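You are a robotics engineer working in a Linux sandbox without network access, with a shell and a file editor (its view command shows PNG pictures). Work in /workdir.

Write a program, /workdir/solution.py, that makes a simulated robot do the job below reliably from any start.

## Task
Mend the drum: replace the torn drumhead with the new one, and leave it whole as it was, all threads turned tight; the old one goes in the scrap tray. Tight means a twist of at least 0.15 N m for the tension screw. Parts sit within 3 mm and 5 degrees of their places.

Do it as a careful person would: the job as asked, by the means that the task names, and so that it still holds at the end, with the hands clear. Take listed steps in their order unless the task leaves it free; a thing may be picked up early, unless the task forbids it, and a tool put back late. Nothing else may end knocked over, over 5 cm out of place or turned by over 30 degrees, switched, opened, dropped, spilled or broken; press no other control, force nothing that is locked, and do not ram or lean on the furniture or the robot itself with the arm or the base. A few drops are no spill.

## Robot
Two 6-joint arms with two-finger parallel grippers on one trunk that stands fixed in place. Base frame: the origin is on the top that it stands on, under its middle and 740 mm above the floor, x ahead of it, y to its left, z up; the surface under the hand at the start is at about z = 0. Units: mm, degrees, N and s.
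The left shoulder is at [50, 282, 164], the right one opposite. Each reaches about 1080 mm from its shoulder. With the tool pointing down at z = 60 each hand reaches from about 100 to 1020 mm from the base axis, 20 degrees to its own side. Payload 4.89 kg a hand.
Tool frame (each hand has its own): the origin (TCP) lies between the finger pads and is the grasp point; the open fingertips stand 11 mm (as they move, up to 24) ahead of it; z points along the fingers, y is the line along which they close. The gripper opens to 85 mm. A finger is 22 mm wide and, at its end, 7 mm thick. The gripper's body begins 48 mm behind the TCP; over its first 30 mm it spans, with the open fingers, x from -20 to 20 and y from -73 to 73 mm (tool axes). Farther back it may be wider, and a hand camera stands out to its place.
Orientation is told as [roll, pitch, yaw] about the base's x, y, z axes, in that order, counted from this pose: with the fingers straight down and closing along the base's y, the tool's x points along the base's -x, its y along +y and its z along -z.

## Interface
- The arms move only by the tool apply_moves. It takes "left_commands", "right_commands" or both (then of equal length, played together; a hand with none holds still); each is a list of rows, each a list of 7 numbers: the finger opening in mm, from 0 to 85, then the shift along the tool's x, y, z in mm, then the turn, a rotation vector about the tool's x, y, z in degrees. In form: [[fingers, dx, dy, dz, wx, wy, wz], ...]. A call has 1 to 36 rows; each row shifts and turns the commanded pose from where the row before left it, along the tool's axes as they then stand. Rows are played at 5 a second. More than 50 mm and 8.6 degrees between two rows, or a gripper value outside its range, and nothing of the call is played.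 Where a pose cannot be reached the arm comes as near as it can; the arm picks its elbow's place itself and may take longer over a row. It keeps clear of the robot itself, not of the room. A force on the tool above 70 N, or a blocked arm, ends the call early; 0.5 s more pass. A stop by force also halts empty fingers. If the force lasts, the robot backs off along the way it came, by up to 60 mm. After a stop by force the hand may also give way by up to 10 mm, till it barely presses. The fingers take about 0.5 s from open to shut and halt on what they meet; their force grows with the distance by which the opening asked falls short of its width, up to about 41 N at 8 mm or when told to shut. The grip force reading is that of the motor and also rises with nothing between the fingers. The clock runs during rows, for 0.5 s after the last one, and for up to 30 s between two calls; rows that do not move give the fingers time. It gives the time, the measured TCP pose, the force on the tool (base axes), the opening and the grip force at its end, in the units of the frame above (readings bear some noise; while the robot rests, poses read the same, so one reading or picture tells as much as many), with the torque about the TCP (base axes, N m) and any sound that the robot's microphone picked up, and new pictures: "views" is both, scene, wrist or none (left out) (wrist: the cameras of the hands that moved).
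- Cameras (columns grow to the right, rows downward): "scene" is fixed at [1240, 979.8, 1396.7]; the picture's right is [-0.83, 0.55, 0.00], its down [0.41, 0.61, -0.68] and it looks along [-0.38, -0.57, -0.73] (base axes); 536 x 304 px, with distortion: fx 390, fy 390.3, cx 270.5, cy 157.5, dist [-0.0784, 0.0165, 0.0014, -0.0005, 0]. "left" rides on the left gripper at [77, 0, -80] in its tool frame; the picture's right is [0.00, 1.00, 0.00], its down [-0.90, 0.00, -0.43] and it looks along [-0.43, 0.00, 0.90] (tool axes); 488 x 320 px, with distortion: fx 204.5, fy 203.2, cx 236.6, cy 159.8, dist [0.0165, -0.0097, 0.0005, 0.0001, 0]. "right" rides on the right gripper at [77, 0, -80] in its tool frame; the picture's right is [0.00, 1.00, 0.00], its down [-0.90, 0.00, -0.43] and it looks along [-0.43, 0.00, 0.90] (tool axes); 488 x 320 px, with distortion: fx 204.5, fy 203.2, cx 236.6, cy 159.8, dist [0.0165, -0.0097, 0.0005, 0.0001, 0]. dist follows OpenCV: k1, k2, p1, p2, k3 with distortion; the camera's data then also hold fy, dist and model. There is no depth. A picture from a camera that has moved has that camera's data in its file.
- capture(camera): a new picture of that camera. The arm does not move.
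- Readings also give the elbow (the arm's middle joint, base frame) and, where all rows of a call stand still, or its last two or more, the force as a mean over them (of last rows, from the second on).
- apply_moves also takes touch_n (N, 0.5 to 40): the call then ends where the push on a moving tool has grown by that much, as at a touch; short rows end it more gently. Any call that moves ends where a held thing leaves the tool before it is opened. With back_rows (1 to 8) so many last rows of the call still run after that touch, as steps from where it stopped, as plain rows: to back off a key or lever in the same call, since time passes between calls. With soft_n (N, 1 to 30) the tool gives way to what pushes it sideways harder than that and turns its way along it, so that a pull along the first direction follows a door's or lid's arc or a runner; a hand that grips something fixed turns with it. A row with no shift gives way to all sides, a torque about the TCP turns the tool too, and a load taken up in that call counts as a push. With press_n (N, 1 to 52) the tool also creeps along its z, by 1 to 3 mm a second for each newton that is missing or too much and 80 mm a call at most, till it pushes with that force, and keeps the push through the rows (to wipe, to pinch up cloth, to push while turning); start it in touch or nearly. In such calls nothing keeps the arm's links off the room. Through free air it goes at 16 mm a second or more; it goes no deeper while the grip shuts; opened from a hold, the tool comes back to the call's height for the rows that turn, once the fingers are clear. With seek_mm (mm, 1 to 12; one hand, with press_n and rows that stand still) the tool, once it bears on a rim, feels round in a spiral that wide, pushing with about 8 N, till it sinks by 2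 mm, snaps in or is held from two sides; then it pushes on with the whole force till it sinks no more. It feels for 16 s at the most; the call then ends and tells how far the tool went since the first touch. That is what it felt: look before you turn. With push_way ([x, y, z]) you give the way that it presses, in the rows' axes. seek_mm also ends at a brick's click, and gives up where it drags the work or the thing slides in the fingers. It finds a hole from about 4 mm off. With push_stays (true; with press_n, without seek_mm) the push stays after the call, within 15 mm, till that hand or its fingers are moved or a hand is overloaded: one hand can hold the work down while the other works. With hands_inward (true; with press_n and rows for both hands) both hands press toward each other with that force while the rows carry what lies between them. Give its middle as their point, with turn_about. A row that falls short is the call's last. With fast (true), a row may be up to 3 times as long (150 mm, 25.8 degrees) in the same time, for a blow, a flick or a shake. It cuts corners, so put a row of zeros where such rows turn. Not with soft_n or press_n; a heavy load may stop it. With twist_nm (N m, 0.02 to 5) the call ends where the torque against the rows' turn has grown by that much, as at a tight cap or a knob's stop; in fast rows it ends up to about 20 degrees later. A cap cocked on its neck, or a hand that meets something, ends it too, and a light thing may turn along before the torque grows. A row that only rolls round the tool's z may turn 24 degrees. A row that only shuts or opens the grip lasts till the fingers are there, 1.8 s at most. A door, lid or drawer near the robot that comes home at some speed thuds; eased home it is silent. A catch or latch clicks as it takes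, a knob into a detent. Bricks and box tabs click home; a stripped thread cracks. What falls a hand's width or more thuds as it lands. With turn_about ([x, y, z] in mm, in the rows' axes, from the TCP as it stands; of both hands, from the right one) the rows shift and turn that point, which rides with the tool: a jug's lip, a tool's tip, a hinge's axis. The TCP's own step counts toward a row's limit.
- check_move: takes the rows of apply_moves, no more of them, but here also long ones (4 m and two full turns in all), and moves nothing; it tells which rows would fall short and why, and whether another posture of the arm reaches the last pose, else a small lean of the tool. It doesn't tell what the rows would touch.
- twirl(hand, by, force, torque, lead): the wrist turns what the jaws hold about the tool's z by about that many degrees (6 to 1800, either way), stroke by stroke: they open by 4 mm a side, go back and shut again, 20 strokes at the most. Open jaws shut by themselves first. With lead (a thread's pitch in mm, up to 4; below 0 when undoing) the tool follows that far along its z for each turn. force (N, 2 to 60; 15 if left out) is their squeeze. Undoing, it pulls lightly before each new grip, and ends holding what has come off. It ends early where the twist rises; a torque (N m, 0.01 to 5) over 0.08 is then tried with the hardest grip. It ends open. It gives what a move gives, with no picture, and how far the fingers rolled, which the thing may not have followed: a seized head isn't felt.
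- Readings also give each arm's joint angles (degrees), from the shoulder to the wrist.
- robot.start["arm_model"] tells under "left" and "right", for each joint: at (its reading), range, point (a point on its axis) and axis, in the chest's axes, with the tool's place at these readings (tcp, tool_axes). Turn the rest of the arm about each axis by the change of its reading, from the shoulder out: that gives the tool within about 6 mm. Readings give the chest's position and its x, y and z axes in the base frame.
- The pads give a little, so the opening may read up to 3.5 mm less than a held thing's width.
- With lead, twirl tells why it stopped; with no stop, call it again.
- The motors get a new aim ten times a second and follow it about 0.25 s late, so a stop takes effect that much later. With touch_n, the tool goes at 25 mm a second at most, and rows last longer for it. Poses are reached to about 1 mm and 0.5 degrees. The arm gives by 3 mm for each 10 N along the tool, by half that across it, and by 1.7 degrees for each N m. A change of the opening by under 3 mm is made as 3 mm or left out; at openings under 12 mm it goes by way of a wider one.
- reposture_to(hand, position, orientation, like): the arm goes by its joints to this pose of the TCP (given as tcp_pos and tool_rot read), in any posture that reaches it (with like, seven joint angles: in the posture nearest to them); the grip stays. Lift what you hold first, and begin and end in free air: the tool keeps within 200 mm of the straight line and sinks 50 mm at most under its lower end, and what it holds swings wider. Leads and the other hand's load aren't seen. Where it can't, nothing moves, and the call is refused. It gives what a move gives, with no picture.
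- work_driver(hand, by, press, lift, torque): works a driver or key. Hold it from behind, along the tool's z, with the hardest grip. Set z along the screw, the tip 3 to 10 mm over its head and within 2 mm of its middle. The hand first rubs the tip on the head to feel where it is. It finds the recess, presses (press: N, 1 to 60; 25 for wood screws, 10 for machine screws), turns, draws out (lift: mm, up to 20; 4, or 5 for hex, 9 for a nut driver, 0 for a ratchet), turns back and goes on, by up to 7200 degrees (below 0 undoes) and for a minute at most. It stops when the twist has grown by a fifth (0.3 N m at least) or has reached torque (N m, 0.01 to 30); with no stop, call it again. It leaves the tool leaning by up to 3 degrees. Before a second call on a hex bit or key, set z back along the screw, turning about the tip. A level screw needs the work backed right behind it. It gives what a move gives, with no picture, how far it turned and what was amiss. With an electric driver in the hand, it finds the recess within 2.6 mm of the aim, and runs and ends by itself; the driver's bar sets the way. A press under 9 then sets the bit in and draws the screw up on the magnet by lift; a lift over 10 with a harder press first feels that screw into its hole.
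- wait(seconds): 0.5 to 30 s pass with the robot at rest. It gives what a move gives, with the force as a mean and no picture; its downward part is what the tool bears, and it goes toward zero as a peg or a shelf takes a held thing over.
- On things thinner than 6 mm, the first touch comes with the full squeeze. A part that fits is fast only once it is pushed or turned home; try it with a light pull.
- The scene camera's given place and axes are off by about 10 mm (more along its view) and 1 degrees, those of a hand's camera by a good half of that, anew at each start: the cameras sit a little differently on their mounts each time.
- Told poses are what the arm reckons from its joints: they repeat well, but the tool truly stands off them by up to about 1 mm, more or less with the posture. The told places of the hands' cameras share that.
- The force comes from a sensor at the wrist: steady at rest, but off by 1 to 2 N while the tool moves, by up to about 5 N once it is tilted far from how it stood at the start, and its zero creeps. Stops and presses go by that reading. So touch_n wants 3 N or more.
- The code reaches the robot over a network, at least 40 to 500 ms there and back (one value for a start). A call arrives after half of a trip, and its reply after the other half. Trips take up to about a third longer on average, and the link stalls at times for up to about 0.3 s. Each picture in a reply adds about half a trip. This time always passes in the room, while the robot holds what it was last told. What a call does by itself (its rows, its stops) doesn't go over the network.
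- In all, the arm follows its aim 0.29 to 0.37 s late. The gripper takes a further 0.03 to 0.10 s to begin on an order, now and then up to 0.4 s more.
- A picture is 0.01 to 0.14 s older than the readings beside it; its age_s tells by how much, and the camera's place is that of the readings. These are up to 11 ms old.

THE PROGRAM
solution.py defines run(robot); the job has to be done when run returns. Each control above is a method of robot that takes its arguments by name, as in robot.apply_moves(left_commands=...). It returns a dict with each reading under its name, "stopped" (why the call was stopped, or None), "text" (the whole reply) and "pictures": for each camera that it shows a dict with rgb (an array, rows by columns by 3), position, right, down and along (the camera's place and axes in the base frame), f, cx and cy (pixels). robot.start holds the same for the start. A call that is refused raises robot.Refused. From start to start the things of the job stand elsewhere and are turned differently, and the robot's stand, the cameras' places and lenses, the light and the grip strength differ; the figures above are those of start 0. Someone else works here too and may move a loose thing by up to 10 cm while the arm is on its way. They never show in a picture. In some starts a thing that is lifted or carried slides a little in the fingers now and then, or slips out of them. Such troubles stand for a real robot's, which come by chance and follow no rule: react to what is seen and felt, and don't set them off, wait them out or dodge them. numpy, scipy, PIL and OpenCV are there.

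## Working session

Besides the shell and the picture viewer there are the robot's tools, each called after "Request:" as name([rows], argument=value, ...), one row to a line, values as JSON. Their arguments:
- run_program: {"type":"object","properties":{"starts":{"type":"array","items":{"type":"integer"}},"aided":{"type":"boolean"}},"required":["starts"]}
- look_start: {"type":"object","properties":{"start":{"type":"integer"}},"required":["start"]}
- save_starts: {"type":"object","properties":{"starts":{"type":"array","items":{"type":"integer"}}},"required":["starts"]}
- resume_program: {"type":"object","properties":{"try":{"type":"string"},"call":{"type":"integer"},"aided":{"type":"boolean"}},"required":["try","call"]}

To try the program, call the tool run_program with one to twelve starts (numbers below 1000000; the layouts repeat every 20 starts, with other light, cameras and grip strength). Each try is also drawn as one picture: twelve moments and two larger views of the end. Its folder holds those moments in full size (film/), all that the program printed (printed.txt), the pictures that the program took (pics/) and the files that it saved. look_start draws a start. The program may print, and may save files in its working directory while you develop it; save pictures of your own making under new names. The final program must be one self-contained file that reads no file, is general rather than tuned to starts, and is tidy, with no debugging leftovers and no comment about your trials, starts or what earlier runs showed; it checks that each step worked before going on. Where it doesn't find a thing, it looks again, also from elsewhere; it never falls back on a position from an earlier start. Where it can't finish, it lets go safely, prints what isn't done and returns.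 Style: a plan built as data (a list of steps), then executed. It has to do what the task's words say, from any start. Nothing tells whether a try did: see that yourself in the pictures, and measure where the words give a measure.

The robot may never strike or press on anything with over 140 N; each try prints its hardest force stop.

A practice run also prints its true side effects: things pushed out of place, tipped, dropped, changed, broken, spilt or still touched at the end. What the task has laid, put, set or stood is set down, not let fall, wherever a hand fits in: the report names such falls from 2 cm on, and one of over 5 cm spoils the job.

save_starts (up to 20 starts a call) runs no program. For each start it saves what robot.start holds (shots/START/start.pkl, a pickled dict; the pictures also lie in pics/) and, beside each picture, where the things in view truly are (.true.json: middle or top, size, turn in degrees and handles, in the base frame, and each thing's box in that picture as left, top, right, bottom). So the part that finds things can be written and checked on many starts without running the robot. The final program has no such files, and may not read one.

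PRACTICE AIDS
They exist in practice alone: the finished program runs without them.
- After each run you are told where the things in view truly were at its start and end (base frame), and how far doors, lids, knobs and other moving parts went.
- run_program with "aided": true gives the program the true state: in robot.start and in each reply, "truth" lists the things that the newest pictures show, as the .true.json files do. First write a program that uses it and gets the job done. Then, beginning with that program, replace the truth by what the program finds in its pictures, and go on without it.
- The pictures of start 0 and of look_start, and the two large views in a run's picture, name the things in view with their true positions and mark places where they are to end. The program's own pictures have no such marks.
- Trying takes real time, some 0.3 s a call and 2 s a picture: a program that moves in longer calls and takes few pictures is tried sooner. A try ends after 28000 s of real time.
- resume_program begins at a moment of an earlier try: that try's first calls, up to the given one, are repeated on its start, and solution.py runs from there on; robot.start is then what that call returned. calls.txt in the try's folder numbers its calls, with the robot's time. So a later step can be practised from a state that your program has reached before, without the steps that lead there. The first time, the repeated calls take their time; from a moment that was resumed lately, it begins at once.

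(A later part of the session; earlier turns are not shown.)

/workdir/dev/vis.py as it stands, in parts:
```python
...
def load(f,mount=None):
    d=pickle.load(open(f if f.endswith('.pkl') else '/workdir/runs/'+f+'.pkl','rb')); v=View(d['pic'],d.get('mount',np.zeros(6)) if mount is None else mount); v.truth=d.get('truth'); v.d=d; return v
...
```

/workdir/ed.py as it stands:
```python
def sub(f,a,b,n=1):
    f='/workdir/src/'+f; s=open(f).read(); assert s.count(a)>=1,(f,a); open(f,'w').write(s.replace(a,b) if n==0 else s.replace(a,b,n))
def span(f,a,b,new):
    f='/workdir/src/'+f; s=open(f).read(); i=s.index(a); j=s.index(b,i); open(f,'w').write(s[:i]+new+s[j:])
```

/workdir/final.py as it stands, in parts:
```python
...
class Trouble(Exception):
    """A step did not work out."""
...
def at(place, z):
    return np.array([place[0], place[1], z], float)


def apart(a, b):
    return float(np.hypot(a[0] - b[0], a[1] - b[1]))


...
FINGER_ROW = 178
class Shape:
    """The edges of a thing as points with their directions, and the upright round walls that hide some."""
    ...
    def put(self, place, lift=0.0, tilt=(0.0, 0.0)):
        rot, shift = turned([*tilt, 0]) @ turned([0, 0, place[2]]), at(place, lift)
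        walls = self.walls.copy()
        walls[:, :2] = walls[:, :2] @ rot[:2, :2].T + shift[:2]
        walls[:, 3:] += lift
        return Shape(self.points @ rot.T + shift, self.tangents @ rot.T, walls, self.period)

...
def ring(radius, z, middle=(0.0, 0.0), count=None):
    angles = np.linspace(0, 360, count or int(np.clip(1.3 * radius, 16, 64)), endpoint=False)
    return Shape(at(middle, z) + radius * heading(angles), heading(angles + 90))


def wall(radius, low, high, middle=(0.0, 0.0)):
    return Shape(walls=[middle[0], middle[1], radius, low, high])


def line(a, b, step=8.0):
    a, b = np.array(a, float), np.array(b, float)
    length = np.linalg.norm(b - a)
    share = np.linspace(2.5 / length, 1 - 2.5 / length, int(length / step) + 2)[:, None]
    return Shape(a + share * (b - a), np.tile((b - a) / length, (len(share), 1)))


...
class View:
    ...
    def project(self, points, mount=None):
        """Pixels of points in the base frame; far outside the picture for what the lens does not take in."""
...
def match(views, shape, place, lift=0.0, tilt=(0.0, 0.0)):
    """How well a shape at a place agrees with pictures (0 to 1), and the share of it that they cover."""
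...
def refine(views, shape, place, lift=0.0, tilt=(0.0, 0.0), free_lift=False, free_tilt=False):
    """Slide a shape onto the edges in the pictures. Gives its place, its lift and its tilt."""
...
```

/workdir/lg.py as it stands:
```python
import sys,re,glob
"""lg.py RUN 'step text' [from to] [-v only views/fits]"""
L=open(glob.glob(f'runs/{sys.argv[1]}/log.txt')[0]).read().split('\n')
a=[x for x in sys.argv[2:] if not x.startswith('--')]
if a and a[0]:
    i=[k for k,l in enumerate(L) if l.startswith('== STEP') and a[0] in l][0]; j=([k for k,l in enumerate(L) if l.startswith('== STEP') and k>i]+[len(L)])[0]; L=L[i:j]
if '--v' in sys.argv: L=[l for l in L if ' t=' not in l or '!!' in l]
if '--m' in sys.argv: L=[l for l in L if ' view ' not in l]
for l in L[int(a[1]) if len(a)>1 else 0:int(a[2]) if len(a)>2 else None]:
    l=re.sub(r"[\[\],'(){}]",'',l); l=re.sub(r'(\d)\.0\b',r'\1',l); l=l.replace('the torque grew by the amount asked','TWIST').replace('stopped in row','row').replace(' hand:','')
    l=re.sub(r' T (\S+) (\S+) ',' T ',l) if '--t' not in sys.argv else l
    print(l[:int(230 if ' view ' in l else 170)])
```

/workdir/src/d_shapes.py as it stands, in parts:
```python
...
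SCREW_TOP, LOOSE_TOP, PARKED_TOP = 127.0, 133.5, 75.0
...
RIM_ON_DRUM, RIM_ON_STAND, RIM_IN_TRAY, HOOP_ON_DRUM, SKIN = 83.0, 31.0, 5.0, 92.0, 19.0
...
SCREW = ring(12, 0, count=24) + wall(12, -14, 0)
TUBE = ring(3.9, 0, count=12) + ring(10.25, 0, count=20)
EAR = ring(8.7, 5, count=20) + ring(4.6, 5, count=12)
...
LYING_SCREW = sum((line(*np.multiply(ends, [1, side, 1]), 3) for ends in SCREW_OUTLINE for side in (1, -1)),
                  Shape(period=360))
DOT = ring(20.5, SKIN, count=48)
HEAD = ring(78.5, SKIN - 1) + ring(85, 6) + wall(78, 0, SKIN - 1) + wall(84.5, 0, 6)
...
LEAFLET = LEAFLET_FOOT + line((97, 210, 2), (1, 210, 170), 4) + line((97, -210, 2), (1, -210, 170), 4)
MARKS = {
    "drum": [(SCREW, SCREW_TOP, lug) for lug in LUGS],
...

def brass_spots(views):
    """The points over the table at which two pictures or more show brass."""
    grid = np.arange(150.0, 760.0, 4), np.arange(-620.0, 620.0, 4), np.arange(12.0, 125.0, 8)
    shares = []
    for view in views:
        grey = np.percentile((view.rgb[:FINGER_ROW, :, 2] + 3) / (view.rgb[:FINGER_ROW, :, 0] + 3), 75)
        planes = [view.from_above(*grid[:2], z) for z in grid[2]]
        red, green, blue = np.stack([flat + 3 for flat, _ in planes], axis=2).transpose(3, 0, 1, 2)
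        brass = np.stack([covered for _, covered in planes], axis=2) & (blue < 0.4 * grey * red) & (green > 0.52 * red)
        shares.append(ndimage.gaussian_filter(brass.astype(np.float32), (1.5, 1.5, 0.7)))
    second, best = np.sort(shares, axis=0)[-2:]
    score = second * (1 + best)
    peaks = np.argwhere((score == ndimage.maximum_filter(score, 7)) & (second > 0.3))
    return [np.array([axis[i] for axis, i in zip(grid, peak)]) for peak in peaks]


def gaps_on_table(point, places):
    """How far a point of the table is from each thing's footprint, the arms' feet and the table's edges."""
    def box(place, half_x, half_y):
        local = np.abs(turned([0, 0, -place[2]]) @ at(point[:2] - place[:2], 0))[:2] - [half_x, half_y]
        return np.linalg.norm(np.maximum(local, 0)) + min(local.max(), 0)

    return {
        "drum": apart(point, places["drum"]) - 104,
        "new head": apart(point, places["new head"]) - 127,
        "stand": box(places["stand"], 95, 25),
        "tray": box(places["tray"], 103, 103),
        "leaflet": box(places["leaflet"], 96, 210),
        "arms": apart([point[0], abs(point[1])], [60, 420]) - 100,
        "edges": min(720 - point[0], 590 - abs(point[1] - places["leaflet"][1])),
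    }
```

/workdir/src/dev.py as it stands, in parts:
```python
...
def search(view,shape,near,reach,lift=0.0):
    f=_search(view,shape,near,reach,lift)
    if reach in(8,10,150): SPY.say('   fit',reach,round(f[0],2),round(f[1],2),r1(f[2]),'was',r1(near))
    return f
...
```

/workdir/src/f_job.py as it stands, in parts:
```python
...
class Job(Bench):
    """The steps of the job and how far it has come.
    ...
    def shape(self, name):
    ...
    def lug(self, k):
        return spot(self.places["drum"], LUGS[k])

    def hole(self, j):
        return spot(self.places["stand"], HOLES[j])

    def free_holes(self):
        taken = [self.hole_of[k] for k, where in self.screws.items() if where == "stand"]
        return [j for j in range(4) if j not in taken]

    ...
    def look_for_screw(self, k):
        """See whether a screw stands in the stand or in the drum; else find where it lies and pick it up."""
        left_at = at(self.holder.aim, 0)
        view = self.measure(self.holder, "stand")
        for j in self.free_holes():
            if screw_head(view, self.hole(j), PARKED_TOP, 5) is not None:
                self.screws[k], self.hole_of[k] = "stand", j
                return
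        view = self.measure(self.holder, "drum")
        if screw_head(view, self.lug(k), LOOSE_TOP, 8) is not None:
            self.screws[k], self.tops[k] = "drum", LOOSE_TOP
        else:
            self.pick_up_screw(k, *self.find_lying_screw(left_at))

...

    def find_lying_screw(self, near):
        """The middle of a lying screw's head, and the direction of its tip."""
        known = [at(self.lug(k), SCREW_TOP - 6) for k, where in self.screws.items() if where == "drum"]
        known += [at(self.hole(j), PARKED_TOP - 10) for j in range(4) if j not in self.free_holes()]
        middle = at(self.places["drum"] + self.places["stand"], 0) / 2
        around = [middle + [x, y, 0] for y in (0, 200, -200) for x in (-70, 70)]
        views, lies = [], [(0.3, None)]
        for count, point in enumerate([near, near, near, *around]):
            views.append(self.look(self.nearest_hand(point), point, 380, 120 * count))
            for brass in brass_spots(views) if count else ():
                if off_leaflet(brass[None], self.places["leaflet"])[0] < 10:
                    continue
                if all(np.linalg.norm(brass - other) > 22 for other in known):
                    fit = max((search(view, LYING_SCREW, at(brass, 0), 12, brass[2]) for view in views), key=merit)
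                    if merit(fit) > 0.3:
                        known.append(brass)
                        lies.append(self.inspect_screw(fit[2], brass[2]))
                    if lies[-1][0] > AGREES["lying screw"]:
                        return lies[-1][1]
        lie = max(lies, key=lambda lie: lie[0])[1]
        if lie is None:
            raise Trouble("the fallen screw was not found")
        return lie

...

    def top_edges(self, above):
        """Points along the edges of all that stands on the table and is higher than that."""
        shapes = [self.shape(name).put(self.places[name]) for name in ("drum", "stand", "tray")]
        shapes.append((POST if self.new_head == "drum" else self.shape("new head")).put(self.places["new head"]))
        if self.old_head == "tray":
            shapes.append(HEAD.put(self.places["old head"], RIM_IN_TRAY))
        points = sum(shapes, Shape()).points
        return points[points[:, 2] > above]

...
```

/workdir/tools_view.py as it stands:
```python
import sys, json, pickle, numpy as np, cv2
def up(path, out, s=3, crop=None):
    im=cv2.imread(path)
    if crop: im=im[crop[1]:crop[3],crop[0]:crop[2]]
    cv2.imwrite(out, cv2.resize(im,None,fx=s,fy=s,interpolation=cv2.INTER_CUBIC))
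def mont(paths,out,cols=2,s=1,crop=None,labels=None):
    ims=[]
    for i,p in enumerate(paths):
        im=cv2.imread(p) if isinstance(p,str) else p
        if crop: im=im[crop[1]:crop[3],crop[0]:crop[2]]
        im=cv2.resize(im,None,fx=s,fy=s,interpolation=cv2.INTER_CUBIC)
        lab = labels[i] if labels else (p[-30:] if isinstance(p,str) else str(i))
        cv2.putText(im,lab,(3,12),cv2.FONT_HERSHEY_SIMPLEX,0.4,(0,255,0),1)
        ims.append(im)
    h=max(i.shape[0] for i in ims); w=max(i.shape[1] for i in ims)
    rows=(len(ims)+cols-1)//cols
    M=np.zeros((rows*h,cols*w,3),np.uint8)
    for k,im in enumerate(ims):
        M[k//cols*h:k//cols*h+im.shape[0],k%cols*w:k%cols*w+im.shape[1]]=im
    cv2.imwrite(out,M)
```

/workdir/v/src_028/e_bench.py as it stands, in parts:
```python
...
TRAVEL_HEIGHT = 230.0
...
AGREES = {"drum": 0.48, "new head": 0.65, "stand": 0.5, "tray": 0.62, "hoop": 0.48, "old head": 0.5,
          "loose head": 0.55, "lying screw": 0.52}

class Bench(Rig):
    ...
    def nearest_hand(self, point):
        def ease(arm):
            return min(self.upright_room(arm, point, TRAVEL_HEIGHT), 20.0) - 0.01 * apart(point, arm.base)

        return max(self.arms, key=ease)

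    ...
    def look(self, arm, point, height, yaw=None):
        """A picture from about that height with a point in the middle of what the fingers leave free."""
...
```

```bash
cd /workdir && grep -n "PICK\|INSPECT\|TIP\|!!" runs/029_start34/log.txt | cut -c1-150; python lg.py 029_start34 'put in' --m | grep -A14 "PICK" | head -50 | cut -c1-130
```

```text
23:   INSPECT [507.0, 55.9, -156.1] 124.0 -> 0.2 [506.7, 37.3, 121.4] -125
30:   INSPECT [465.5, 76.6, 4.0] 12.0 -> 0.26 [462.0, 78.9, 11.0] 6
36:   INSPECT [449.9, -90.6, -62.8] 108.0 -> 0.47 [453.3, -98.9, 105.3] 78
44:   INSPECT [406.6, 63.5, 2.0] 28.0 -> 0.24 [422.7, 67.5, 28.0] 14
49:   INSPECT [404.5, 124.9, -136.6] 12.0 -> 0.35 [433.3, 114.4, 11.7] -172
63:   INSPECT [197.3, -26.6, -123.6] 52.0 -> 0.25 [207.6, -41.0, 57.0] -83
68:   INSPECT [235.1, -144.0, 77.6] 52.0 -> 0.18 [240.7, -161.2, 61.5] 199
73:   INSPECT [229.6, -33.4, -116.5] 76.0 -> 0.25 [220.3, -22.4, 87.3] -173
78:   INSPECT [236.9, -5.4, 1.6] 84.0 -> 0.38 [231.5, -2.4, 85.7] 89
84:   INSPECT [249.8, 2.2, -20.9] 124.0 -> 0.48 [234.0, 2.8, 119.0] 91
89:   INSPECT [261.8, 90.3, -75.7] 12.0 -> 0.29 [266.8, 87.7, 15.9] -72
90:   PICK [234.0, 2.8, 119.0] 91 left (0, 10, 17, 90, 0, 0) room 100.0
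95:!! TROUBLE Trouble('the screw is not between the fingers')
120:   INSPECT [477.6, -87.5, -37.7] 108.0 -> 0.4 [461.6, -92.7, 103.2] -78
128:   INSPECT [383.1, 97.2, 27.3] 12.0 -> 0.27 [381.3, 97.9, 5.4] 26
133:   INSPECT [442.4, 118.0, -172.3] 12.0 -> 0.35 [432.3, 114.2, 11.8] -173
138:   INSPECT [459.7, 120.5, -174.3] 12.0 -> 0.29 [441.8, 115.2, 10.3] -173
143:   INSPECT [500.3, 110.1, 22.2] 92.0 -> 0.17 [510.3, 99.9, 88.4] 195
153:   PICK [461.6, -92.7, 103.2] -78 left (0, 10, 17, 90, 0, 40) room -5.0
157:!! TROUBLE Trouble('the left hand met something on its way down')
179:   INSPECT [256.6, -80.1, -123.7] 44.0 -> 0.34 [262.7, -84.2, 58.2] -92
184:   INSPECT [455.5, -85.3, -66.7] 116.0 -> 0.38 [459.0, -85.2, 114.0] 79
194:   INSPECT [374.6, 64.3, -2.8] 12.0 -> 0.36 [372.4, 60.4, 14.6] 7
199:   INSPECT [396.5, 119.5, -0.1] 12.0 -> 0.32 [405.5, 108.4, 10.8] 15
204:   INSPECT [463.0, 55.2, 2.4] 124.0 -> 0.47 [502.4, 10.8, 123.5] -132
209:   INSPECT [457.9, 115.3, 18.7] 12.0 -> 0.29 [439.5, 115.4, 10.9] 187
223:   INSPECT [233.0, -81.0, -127.3] 20.0 -> 0.27 [228.0, -87.1, 25.4] -263
228:   INSPECT [227.4, -32.6, -115.7] 76.0 -> 0.32 [237.2, -37.0, 81.8] -94
229:   PICK [502.4, 10.8, 123.5] -132 left (0, 0, 25, 180, 0, 45) room 100.0
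238:!! TROUBLE Trouble('the screw is not between the fingers')
260:   INSPECT [477.0, 101.1, 170.5] 124.0 -> 0.16 [467.8, 95.5, 133.0] 17
266:   INSPECT [451.8, -94.2, -65.6] 100.0 -> 0.46 [452.9, -101.4, 95.7] 78
272:   INSPECT [489.9, 120.2, -173.8] 44.0 -> 0.24 [482.6, 115.9, 20.2] -182
279:   INSPECT [487.6, 81.2, -166.1] 100.0 -> 0.18 [476.8, 81.0, 60.5] -4
286:   INSPECT [421.5, 123.2, -156.3] 20.0 -> 0.31 [430.1, 117.2, 25.0] -172
291:   INSPECT [474.4, 116.2, 175.7] 12.0 -> 0.27 [472.0, 121.3, 9.2] 187
298:   INSPECT [375.4, 65.3, -0.2] 12.0 -> 0.31 [376.4, 51.5, 19.1] 19
303:   INSPECT [534.8, 135.9, 181.6] 28.0 -> 0.32 [539.9, 130.5, 21.0] 182
311:   PICK [452.9, -101.4, 95.7] 78 left (0, 10, 25, 300, 0, -20) room -2.4
318:!! TROUBLE Trouble('the screw is not between the fingers')
340:   INSPECT [466.3, 61.5, -1.7] 116.0 -> 0.19 [476.7, 72.3, 99.8] -3
351:   INSPECT [428.0, 107.0, -180.2] 12.0 -> 0.33 [423.1, 113.0, 8.3] -172
357:   INSPECT [457.0, -82.7, -66.5] 100.0 -> 0.46 [453.1, -90.9, 94.9] -60
363:   INSPECT [514.0, 117.4, 48.8] 12.0 -> 0.28 [498.0, 122.6, 7.3] 178
370:   INSPECT [466.0, 56.3, -1.8] 124.0 -> 0.21 [491.4, 33.8, 111.5] -118
375:   INSPECT [491.8, 100.3, 11.8] 124.0 -> 0.24 [480.7, 107.4, 140.0] -164
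382:   INSPECT [376.0, 60.3, 3.3] 12.0 -> 0.37 [372.2, 60.9, 14.3] 7
389:#636 t=1539.3 l [130.7, -258.2, 289.0] [-0.7, 1.2, -158.6] F [7.5, 18.0, 37.6] T [0.42, -0.27, -0.07] o 13.1 7.1  !! the right upper arm leant on 
391:#638 t=1542.2 l [141.5, -257.3, 289.3] [-0.8, -0.9, -109.8] F [-0.8, 2.4, 3.0] T [-0.05, -0.1, -0.04] o 14.7 0.8  !! stopped in row 8 (left hand):
392:!! TROUBLE Trouble('the left arm was stopped on its way')
394:!! CRASH Traceback (most recent call last):
   PICK 234 2.8 119 91 left 0 10 17 90 0 0 room 100
#389 t=937.2 l 234.2 3.2 230.2 -0.3 -0.1 -178.9 F -0.4 -0.1 1 T -0.02 o 29.7 0.1 
#390 t=941 l 234 3.1 157.1 -0.1 -0.2 -179 F -0.7 0.7 1.1 T -0.01 o 29.2 0 touch_n: 5
#391 t=943.8 l 234.7 2.6 143.3 0 -0.2 -178.9 F 0.8 0.3 3.4 T 0.02 o 29.7 0.4 touch_n: 4
#392 t=945.2 l 233.9 3.3 141.8 0 -0.1 -178.9 F 0.11 0 1.49 T -0.03 o 0 32.1 
!! TROUBLE Troublethe screw is not between the fingers
#393 t=946.6 l 234 3.3 141.9 0 -0.1 -178.9 F -0.36 0.42 1.04 T -0.03 o 14 0 
#394 t=948 l 233.6 3.6 200.4 0 -0.1 -178.9 F -0.7 0.1 0.4 T -0.05 o 14 0.1 
#395 t=949 r 339.5 -287.6 401 -0.3 0 -0.3 F 0.54 -0.14 -0.87 T 0 o 22.3 0.1 
#396 t=951 l 420.1 96.3 230.2 0.1 -0.3 -178.9 F -0.7 -0.2 1 T -0.03 o 14 0.1 
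   fit 150 0.76 1 455.3 97.7 11 was 455.1 97.6 11
   pin 24 0.33 395.2 85.2 off 8.6 0.8
#398 t=953.7 l 505.1 -87.4 284.5 -0.1 0.1 -178.9 F -0.2 0 0.4 T -0.04 o 14 0 
   fit 150 0.72 0.95 539.4 -85.1 8.1 was 539.1 -85.5 8.1
   pin 24 0.25 630.7 -76.3 off -3.7 -4.7
--
   PICK 461.6 -92.7 103.2 -78 left 0 10 17 90 0 40 room -5
#441 t=1058.2 r 340.3 -288.4 399 0.1 -0.2 0 F 1.1 -0.1 -0.6 T -0.01 o 22.3 0.1 
#442 t=1061.7 l 477.1 -89.3 229.2 0.2 39.9 11.4 F 0.5 2.7 -1.6 T 0.22 o 28.8 0 
#443 t=1066.4 l 477.2 -89.5 139.3 0.1 39.9 11.5 F 0.8 2.9 -0.1 T 0.26 o 28.8 0.1 touch_n: 5 row 3 left TOUCH
!! TROUBLE Troublethe left hand met something on its way down
#444 t=1068 l 477.5 -89 199.6 0 39.8 11.4 F 0.4 2.7 -2.4 T 0.19 o 28.8 0.2 
#445 t=1069 r 340.5 -288.1 399.4 0 -0.1 -0.1 F 1.14 -0.33 -0.29 T -0.02 o 22.3 0.1 
#446 t=1071.1 l 490.2 105.3 229.7 -0.1 0.3 11.6 F -0.7 0 0.3 T -0.04 o 28.8 0 
   fit 150 0.78 1 455.2 97.5 10.9 was 455.3 97.7 11
   pin 24 0.49 385.7 84 off -0.8 -0.2
#448 t=1073.7 l 571.7 -78 284.1 0.2 0.2 11.5 F -0.8 0.5 0.2 T -0.03 o 28.8 0 
   fit 150 0.75 0.95 539.3 -85.3 8 was 539.4 -85.1 8.1
   pin 24 0.05 633.2 -77.5 off -1.2 -5.6
#450 t=1077.8 l 339.2 327.9 398.6 -0.3 -0.3 0.2 F -0.8 0.1 0.4 T -0.04 o 28.8 0.1 
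#451 t=1080 r 473.4 -89.2 380 -0.2 0 0 F 0.3 -0.5 -0.7 T 0.01 o 22.3 0 
--
   PICK 502.4 10.8 123.5 -132 left 0 0 25 180 0 45 room 100
#503 t=1216.4 r 339.4 -288.2 399.5 0.1 -0.1 0.1 F 0.6 0 -0.4 T -0.03 o 22.3 0 
#504 t=1219.5 l 510.4 20 230 0 44.7 48.3 F 0.4 2.4 -1.3 T 0.17 o 36.8 0.1 
#505 t=1223.6 l 510.7 20 147.2 -0.2 44.8 48.2 F 0.2 2.3 -0.3 T 0.16 o 36.8 0.1 touch_n: 5
#506 t=1224.6 l 509.9 19.4 146.1 -0.2 45.2 48.3 F 0.5 2.9 -1 T 0.17 o 36.8 0.1 
#507 t=1225.6 l 510.1 19.3 147.6 -0.2 45.2 48.3 F 0.7 3 -1.4 T 0.16 o 36.8 0.1 
#508 t=1226.6 l 510 19.3 146.4 0.4 44.7 48.7 F 1.1 2.9 -1.3 T 0.13 o 36.8 0 
#509 t=1229.4 l 510 19.9 132.2 0.4 44.7 48.7 F 0.1 4.3 0.7 T 0.2 o 36.8 0 touch_n: 4
#510 t=1231 l 508.9 19.1 131 0.4 44.7 48.7 F 0.71 2.89 -0.9 T 0.14 o 0 32 
!! TROUBLE Troublethe screw is not between the fingers
#511 t=1232.5 l 508.9 19.1 131 0.4 44.7 48.7 F 0.77 2.62 -1.22 T 0.13 o 14 0.1 
#512 t=1234.1 l 509.8 19.6 200.2 0.4 44.7 48.7 F 0.3 3.4 -1.9 T 0.21 o 14 0 
#513 t=1235.1 r 339.4 -288.1 399.3 -0.1 -0.1 0.1 F 0.75 -0.25 -0.27 T -0.03 o 22.3 0 
#514 t=1237.5 l 479 124.6 230.4 -0.1 0.2 48.6 F -1.1 0.2 0.6 T -0.03 o 14 0 
   fit 150 0.76 1 455.2 97.5 11 was 455.2 97.5 10.9
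--
   PICK 452.9 -101.4 95.7 78 left 0 10 25 300 0 -20 room -2.4
#571 t=1380.2 r 340.3 -287.5 399.3 0.3 -0.1 -0.1 F 0.4 -0.9 0 T -0.02 o 22.3 0.1 
```

View /workdir/runs/029_start34/film.png

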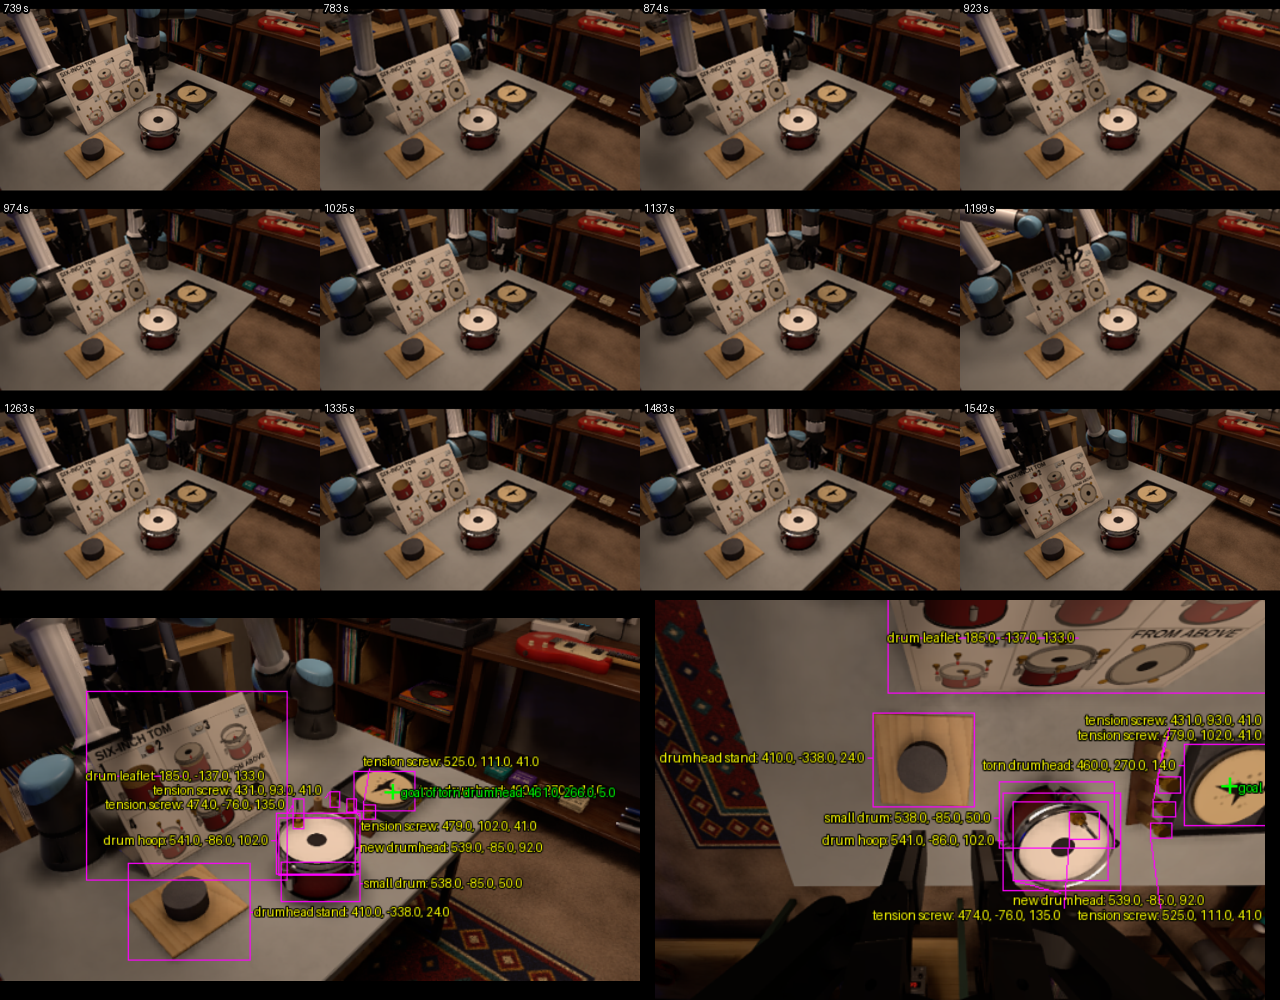

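```bash
cd /workdir && sed -n '380,393p' runs/029_start34/log.txt | grep -v " view " | cut -c1-330; cd dev; cat > t18.py <<'E'
from vis import *
fs=sorted(glob.glob('/workdir/runs/029_start34/v0*.pkl'))
ims=[cv2.resize(load(f).picture['rgb'][:200,:,::-1],None,fx=2,fy=2,interpolation=cv2.INTER_CUBIC) for f in fs[1:7]]
cv2.imwrite('/tmp/a.png',np.vstack([np.hstack(ims[i:i+2]) for i in (0,2,4)]))
E
python t18.py
```

```text
#628 t=1517.2 l [377.2, 35.5, 229.9] [0.0, -0.1, -86.8] F [-0.7, 1.8, 0.7] T [-0.23, -0.09, -0.03] o 14.0 0.0 
   INSPECT [376.0, 60.3, 3.3] 12.0 -> 0.37 [372.2, 60.9, 14.3] 7
#630 t=1520.8 l [563.2, 207.4, 379.2] [-0.2, 0.2, 0.0] F [-0.6, 1.0, 0.7] T [-0.11, -0.11, -0.04] o 14.0 0.1 
#632 t=1523.7 l [339.9, 326.9, 399.3] [-0.3, -0.1, -0.1] F [-0.6, 0.8, 0.9] T [-0.06, -0.09, -0.03] o 14.0 0.1 
#633 t=1527.7 r [430.2, -197.9, 379.5] [0.2, 0.1, 120.0] F [0.8, -0.8, -0.5] T [0.14, 0.08, -0.03] o 22.3 0.0 
#635 t=1533.1 r [340.1, -288.1, 399.2] [-0.1, -0.1, -0.1] F [0.5, -0.8, -0.3] T [0.17, 0.08, -0.02] o 22.3 0.1 
#636 t=1539.3 l [130.7, -258.2, 289.0] [-0.7, 1.2, -158.6] F [7.5, 18.0, 37.6] T [0.42, -0.27, -0.07] o 13.1 7.1  !! the right upper arm leant on something, up to 11 N
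#638 t=1542.2 l [141.5, -257.3, 289.3] [-0.8, -0.9, -109.8] F [-0.8, 2.4, 3.0] T [-0.05, -0.1, -0.04] o 14.7 0.8  !! stopped in row 8 (left hand): the held thing left the tool
!! TROUBLE Trouble('the left arm was stopped on its way')
== STEP let go call 638 
```

View /tmp/a.png

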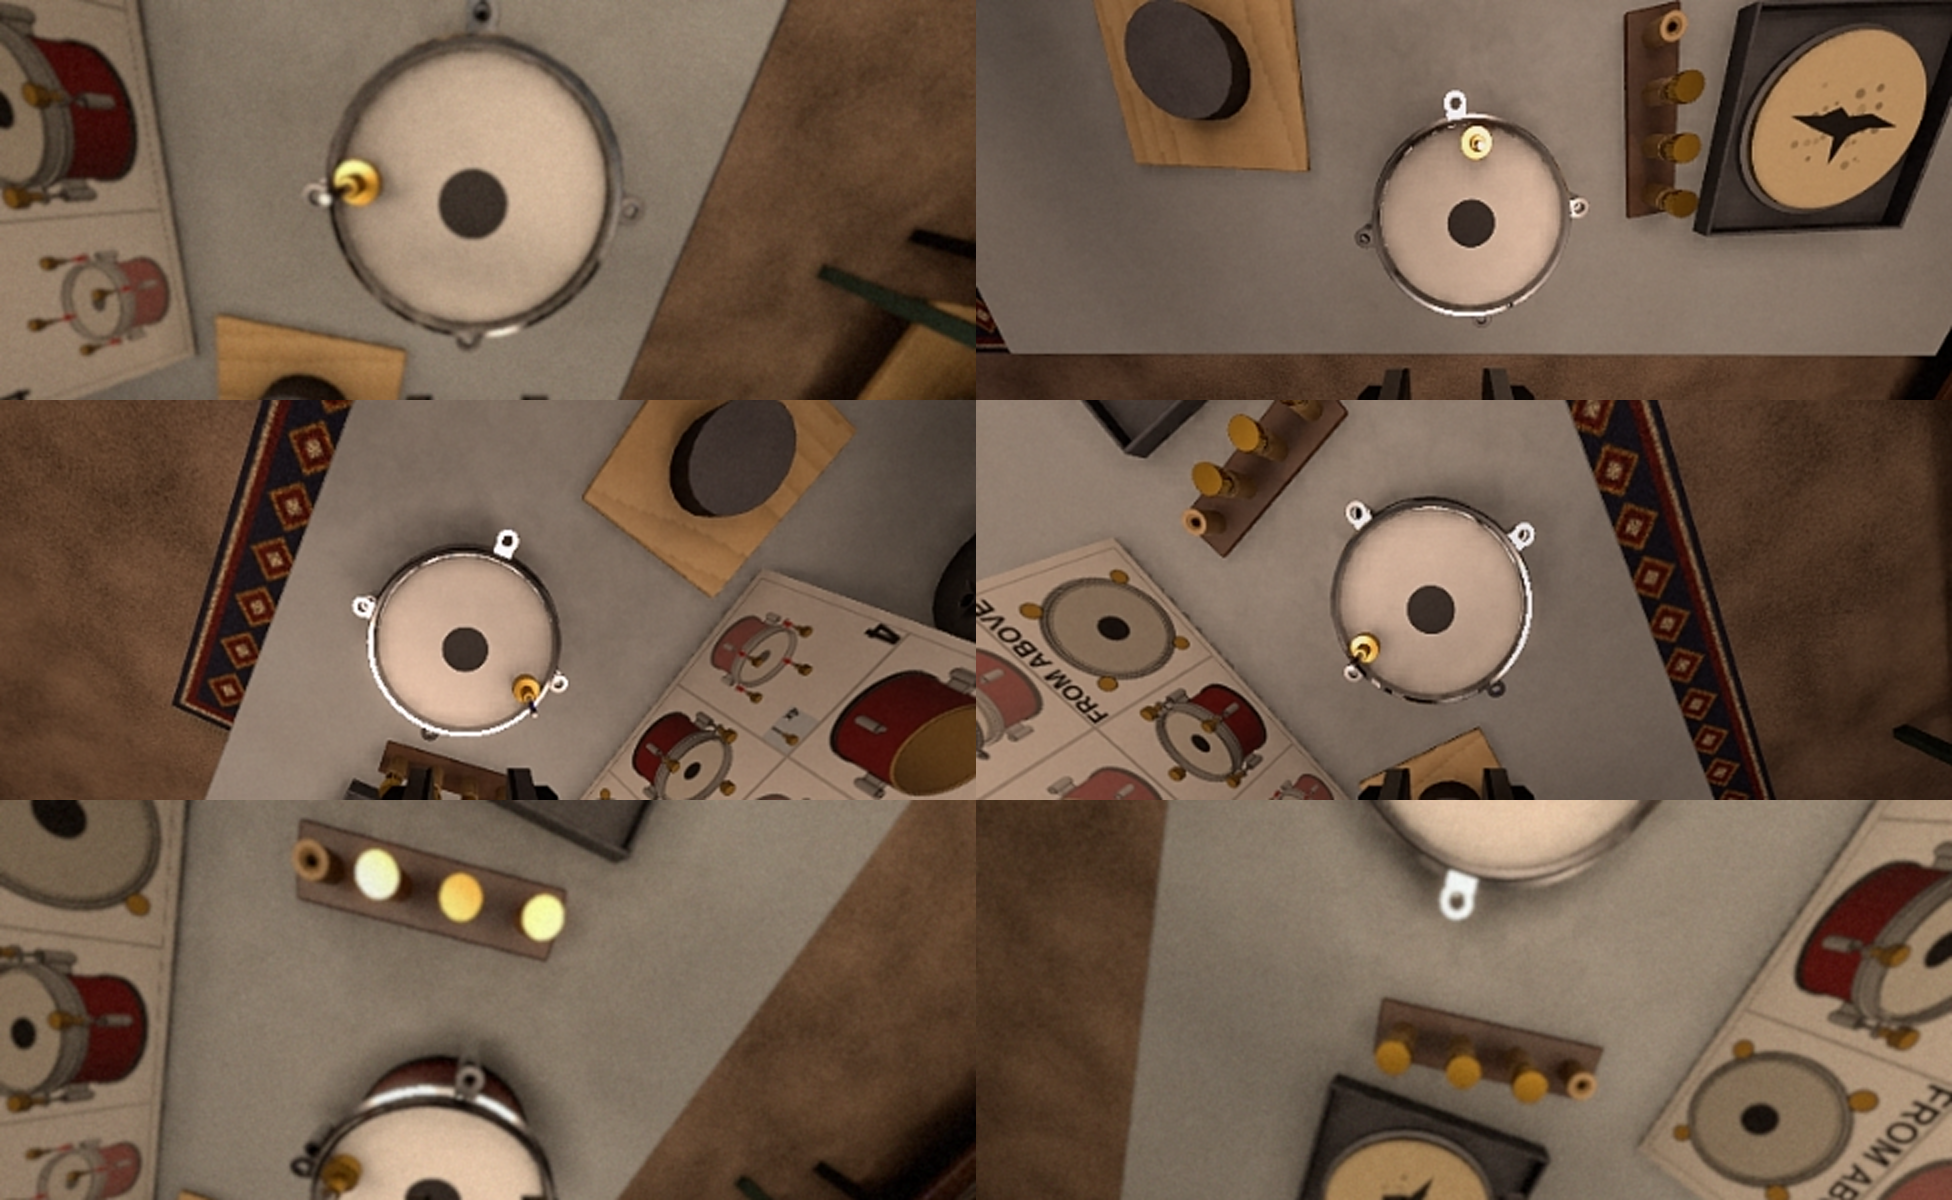

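```bash
cd /workdir && python - <<'E'
from ed import *
span('d_shapes.py','def brass_spots(','def gaps_on_table(','''def brass_spots(views, floors, known):
    """Where two pictures or more show brass on the table or on a round floor (place, radius, height), best first.

    `known` are clouds of points round things whose brass does not count.
    """
    grid = np.stack(np.meshgrid(np.arange(150.0, 760.0, 3), np.arange(-620.0, 620.0, 3), 10.0), axis=-1)[:, :, 0]
    for place, radius, height in floors:
        grid[np.linalg.norm(grid[..., :2] - place[:2], axis=-1) < radius, 2] += height
    shares = []
    for view in views:
        red, green, blue = np.moveaxis(view.rgb[:FINGER_ROW] + 3, -1, 0)
        brass = ((blue < 0.4 * np.percentile(blue / red, 75) * red) & (green > 0.52 * red)).astype(np.float32)
        for pixels in map(view.project, known):
            pixels = np.round(pixels[pixels[:, 0] > -1e3]).astype(np.int32)
            if len(pixels):
                cv2.fillConvexPoly(brass, cv2.convexHull(pixels), 0)
        seen = cv2.remap(brass, view.project(grid).astype(np.float32), None, cv2.INTER_LINEAR)
        shares.append(ndimage.gaussian_filter(seen, 2))
    second, best = np.sort(shares, axis=0)[-2:]
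    score = second * (1 + best)
    peaks = (score == ndimage.maximum_filter(score, 15)) & (second > 0.25)
    return grid[peaks][np.argsort(-score[peaks])]


''')
sub('d_shapes.py','''DOT = ring(''','''UPENDED_SCREW = ring(12.2, 7, count=24) + ring(12.2, -7, count=24) + ring(5.5, 23, count=12) + wall(12, -7, 7)
DOT = ring(''')
span('f_job.py','    def find_lying_screw(','    def top_edges(','''    def stray_brass(self, views):
        """The points at which pictures show brass that is neither an upright screw nor a drawing on the leaflet."""
        floors = [(self.places["drum"], 80, RIM_ON_DRUM + SKIN),
                  (self.places["new head"], 44 if self.new_head == "drum" else 80, RIM_ON_STAND + SKIN)]
        if self.old_head == "tray":
            floors.append((self.places["old head"], 80, RIM_IN_TRAY + SKIN))
        tops = [at(self.lug(k), self.tops[k]) for k, where in self.screws.items() if where == "drum"]
        tops += [at(self.hole(j), PARKED_TOP) for j in range(4) if j not in self.free_holes()]
        known = [ROUND_SCREW.points + top for top in tops] + [LEAFLET_FACE.put(self.places["leaflet"]).points]
        return brass_spots(views, floors, known)

    def find_fallen_screw(self, near):
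        """The middle of a fallen screw's head, and the direction of its tip; None for that if it points up."""
        middle = at(self.places["drum"] + self.places["stand"], 0) / 2
        around = [middle + [x, y, 0] for y in (0, 220, -220) for x in (-60, 90)]
        views, inspected = [], []
        for count, point in enumerate([near, near, *around]):
            views.append(self.look(self.nearest_hand(point), point, 380, 180 * count + 90 * (count // 2)))
            for brass in self.stray_brass(views)[:2] if count else ():
                if all(apart(brass, other) > 20 for other in inspected):
                    inspected.append(brass)
                    agreement, *lie = self.inspect_screw(views, brass)
                    if agreement > AGREES["fallen screw"]:
                        return lie
        raise Trouble("the fallen screw was not found")

    def inspect_screw(self, views, brass):
        """Look from both sides at what may be a fallen screw. Gives the agreement, and how it lies."""
        def fit(shape, views):
            place = max((search(view, shape, at(brass, 0), 9, brass[2]) for view in views), key=merit)[2]
            place, z, _ = refine(views, shape, place, brass[2], free_lift=True)
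            agreement = match(views, shape, place, z)[0] * (np.linalg.norm(at(place, z) - brass) < 16)
            return agreement, at(place, z), place[2] if shape.period else None

        arm, way = self.nearest_hand(brass), fit(LYING_SCREW, views)[2]
        close = [self.look(arm, brass, max(TRAVEL_HEIGHT, brass[2] + 150), way + turn) for turn in (90, -90)]
        if all(apart(point, brass) > 15 for point in self.stray_brass(close + views[-1:])):
            return 0.0, brass, None
        return max(fit(LYING_SCREW, close), fit(UPENDED_SCREW, close), key=lambda found: found[0])

''')
sub('f_job.py','self.find_lying_screw(left_at)','self.find_fallen_screw(left_at)')
sub('e_bench.py','"lying screw": 0.52','"fallen screw": 0.3')
sub('d_shapes.py','TUBE = ring(3.9','ROUND_SCREW = ring(15, 1) + ring(15, -15) + ring(9, -32)\nTUBE = ring(3.9')
sub('d_shapes.py','MARKS = {','LEAFLET_FACE = sum((line((96 - 150 * s, -210, 265 * s), (96 - 150 * s, 210, 265 * s)) for s in np.linspace(0, 1, 9)), Shape())\nMARKS = {')
E
./mk.sh; cd dev; cat > t22.py <<'E'
from vis import *
def J(v):
    j=Job(Rb); j.__dict__.update(v.d['state']); return j
def test(run,wide,close,fix=None):
    W=[load(f'{run}/{n}') for n in wide]; j=J(W[0])
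    if fix: fix(j)
    for n in range(2,len(W)+1): print(run,n,j.stray_brass(W[:n]).tolist())
    C=[load(f'{run}/{n}') for n in close]
    print(' close',j.stray_brass(C).tolist())
    for b in j.stray_brass(C)[:1]:
      for nm,shape in(('lying',LYING_SCREW),('upended',UPENDED_SCREW)):
        place=max((search(v,shape,at(b,0),9,b[2]) for v in C),key=merit)[2]
        r=refine(C,shape,place,b[2],free_lift=True); print('  ',nm,r[:2],np.round(match(C,shape,*r),2))
import os
names=lambda r:[os.path.basename(f)[:-4] for f in sorted(glob.glob(f'/workdir/runs/{r}/v0*.pkl'))]
test('028_start34',['v0324l','v0327r','v0329r','v0340l','v0342l'],['v0344l','v0346l'])
n=names('029_start34'); print(n[:16])
test('029_start34',n[2:5],n[10:12])
E
python t22.py; grep -n "view\|INSPECT" ../runs/029_start34/log.txt | cut -c1-22 | head -20 | tr '\n' ' '
```

```text
028_start34 2 []
028_start34 3 []
028_start34 4 [[522.0, 112.0, 10.0]]
028_start34 5 [[390.0, 139.0, 10.0], [525.0, 112.0, 10.0], [480.0, 97.0, 10.0], [390.0, 82.0, 10.0]]
 close [[522.0, 109.0, 10.0]]
   lying (array([ 525.73,   93.51, -161.88]), np.float64(18.516709907102406)) [0.33 0.77]
   upended (array([524.77, 111.08,   0.  ]), np.float64(22.656621071946084)) [0.2  0.78]
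['v0318l', 'v0320l', 'v0323r', 'v0325r', 'v0327r', 'v0330l', 'v0332l', 'v0334l', 'v0336l', 'v0338l', 'v0341r', 'v0343r', 'v0346l', 'v0348l', 'v0350l', 'v0352l']
029_start34 2 []
029_start34 3 [[480.0, 97.0, 10.0]]
 close []
4:#318 view v0318l [(' 8:#320 view v0320l [(' 13:#323 view v0323r [( 15:#325 view v0325r [( 17:#327 view v0327r [( 20:#330 view v0330l [( 22:#332 view v0332l [( 23:   INSPECT [507.0,  25:#334 view v0334l [( 27:#336 view v0336l [( 29:#338 view v0338l [( 30:   INSPECT [465.5,  33:#341 view v0341r [( 35:#343 view v0343r [( 36:   INSPECT [449.9,  39:#346 view v0346l [( 41:#348 view v0348l [( 43:#350 view v0350l [( 44:   INSPECT [406.6,  46:#352 view v0352l [( 
```

```bash
cd /workdir/dev && cat > t23.py <<'E'
from vis import *
ims=[]
for n in ('028_start34/v0344l','028_start34/v0346l','028_start34/v0340l','028_start34/v0327r','029_start34/v0323r','029_start34/v0320l'):
    v=load(n); red,green,blue=np.moveaxis(v.rgb[:FINGER_ROW]+3,-1,0); g=np.percentile(blue/red,75)
    r=blue/red/g
    m=np.stack([255*(r<0.4)*(green>0.52*red),255*(r<0.55)*(green>0.52*red),255*(r<0.7)*(green>.52*red)],-1).astype(np.uint8)
    ims.append(np.hstack([v.picture['rgb'][:FINGER_ROW,:,::-1],m])); print(g,v.d['state']['screws'],v.d['state']['hole_of'])
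cv2.imwrite('/tmp/a.png',cv2.resize(np.vstack(ims),None,fx=1.5,fy=1.5))
E
python t23.py
```

```text
0.76508987 {0: 'astray', 1: 'stand', 2: 'stand', 3: 'stand'} {0: 0, 2: 1, 1: 2, 3: 3}
0.7675959 {0: 'astray', 1: 'stand', 2: 'stand', 3: 'stand'} {0: 0, 2: 1, 1: 2, 3: 3}
0.7698616 {0: 'astray', 1: 'stand', 2: 'stand', 3: 'stand'} {0: 0, 2: 1, 1: 2, 3: 3}
0.75761676 {0: 'astray', 1: 'stand', 2: 'stand', 3: 'stand'} {0: 0, 2: 1, 1: 2, 3: 3}
0.7694683 {0: 'astray', 1: 'stand', 2: 'stand', 3: 'stand'} {0: 0, 2: 1, 1: 2, 3: 3}
0.76279175 {0: 'astray', 1: 'stand', 2: 'stand', 3: 'stand'} {0: 0, 2: 1, 1: 2, 3: 3}
```

View /tmp/a.png

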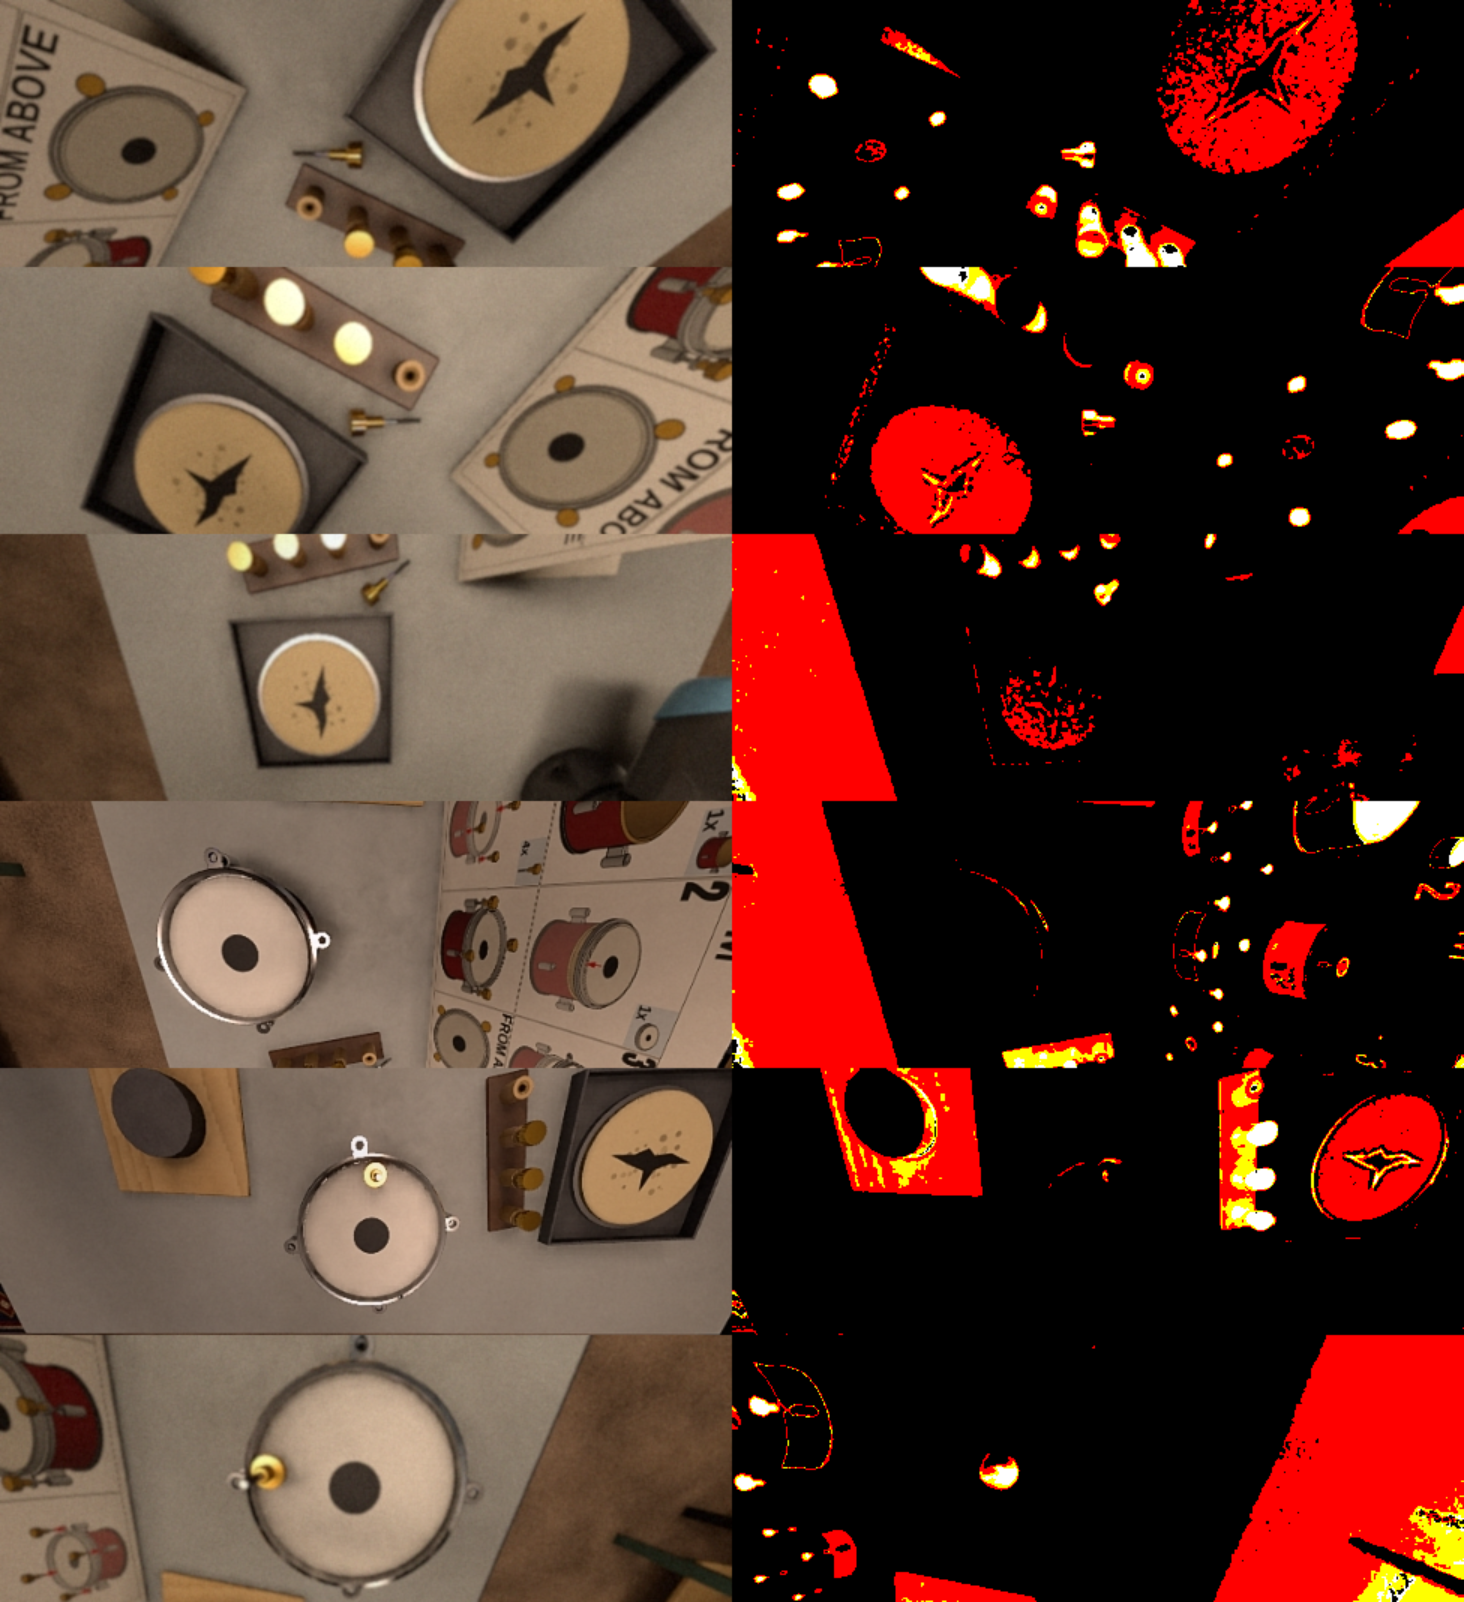

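```bash
cd /workdir/dev && cat > t23.py <<'E'
from vis import *
ims=[]
L=['028_start34/v0344l','028_start34/v0346l','029_start34/v0323r','029_start34/v0320l']
for r in ('024_start30','024_start32','024_start33','024_start35','024_start36','024_start37','024_start38','024_start39'):
    fs=[f for f in sorted(glob.glob(f'/workdir/runs/{r}/v0*.pkl')) if load(f).d['step']=='put in screw 3']; L.append(fs[0])
def brass(v):
    rgb=v.rgb[:FINGER_ROW]+3
    ratio=rgb[...,2]/rgb[...,0]; grey=np.median((rgb/rgb[...,1:2])[(ratio>np.percentile(ratio,60))&(ratio<np.percentile(ratio,90))],axis=0)
    h,s,val=np.moveaxis(cv2.cvtColor((rgb/grey).astype(np.float32),cv2.COLOR_RGB2HSV),-1,0)
    return h,s,val
for n in L:
    v=load(n); h,s,val=brass(v)
    m=np.stack([255*((h>36)&(h<70)&(s>0.5)),255*((h>52)&(h<110)&(s>0.15)&(val>200)),255*((h>30)&(h<70)&(s>0.5))],-1).astype(np.uint8)
    ims.append(np.hstack([v.picture['rgb'][:FINGER_ROW,:,::-1],m]))
cv2.imwrite('/tmp/a.png',np.hstack([np.vstack(ims[:6]),np.vstack(ims[6:])]))
E
python t23.py
```

```text
(no output)
```

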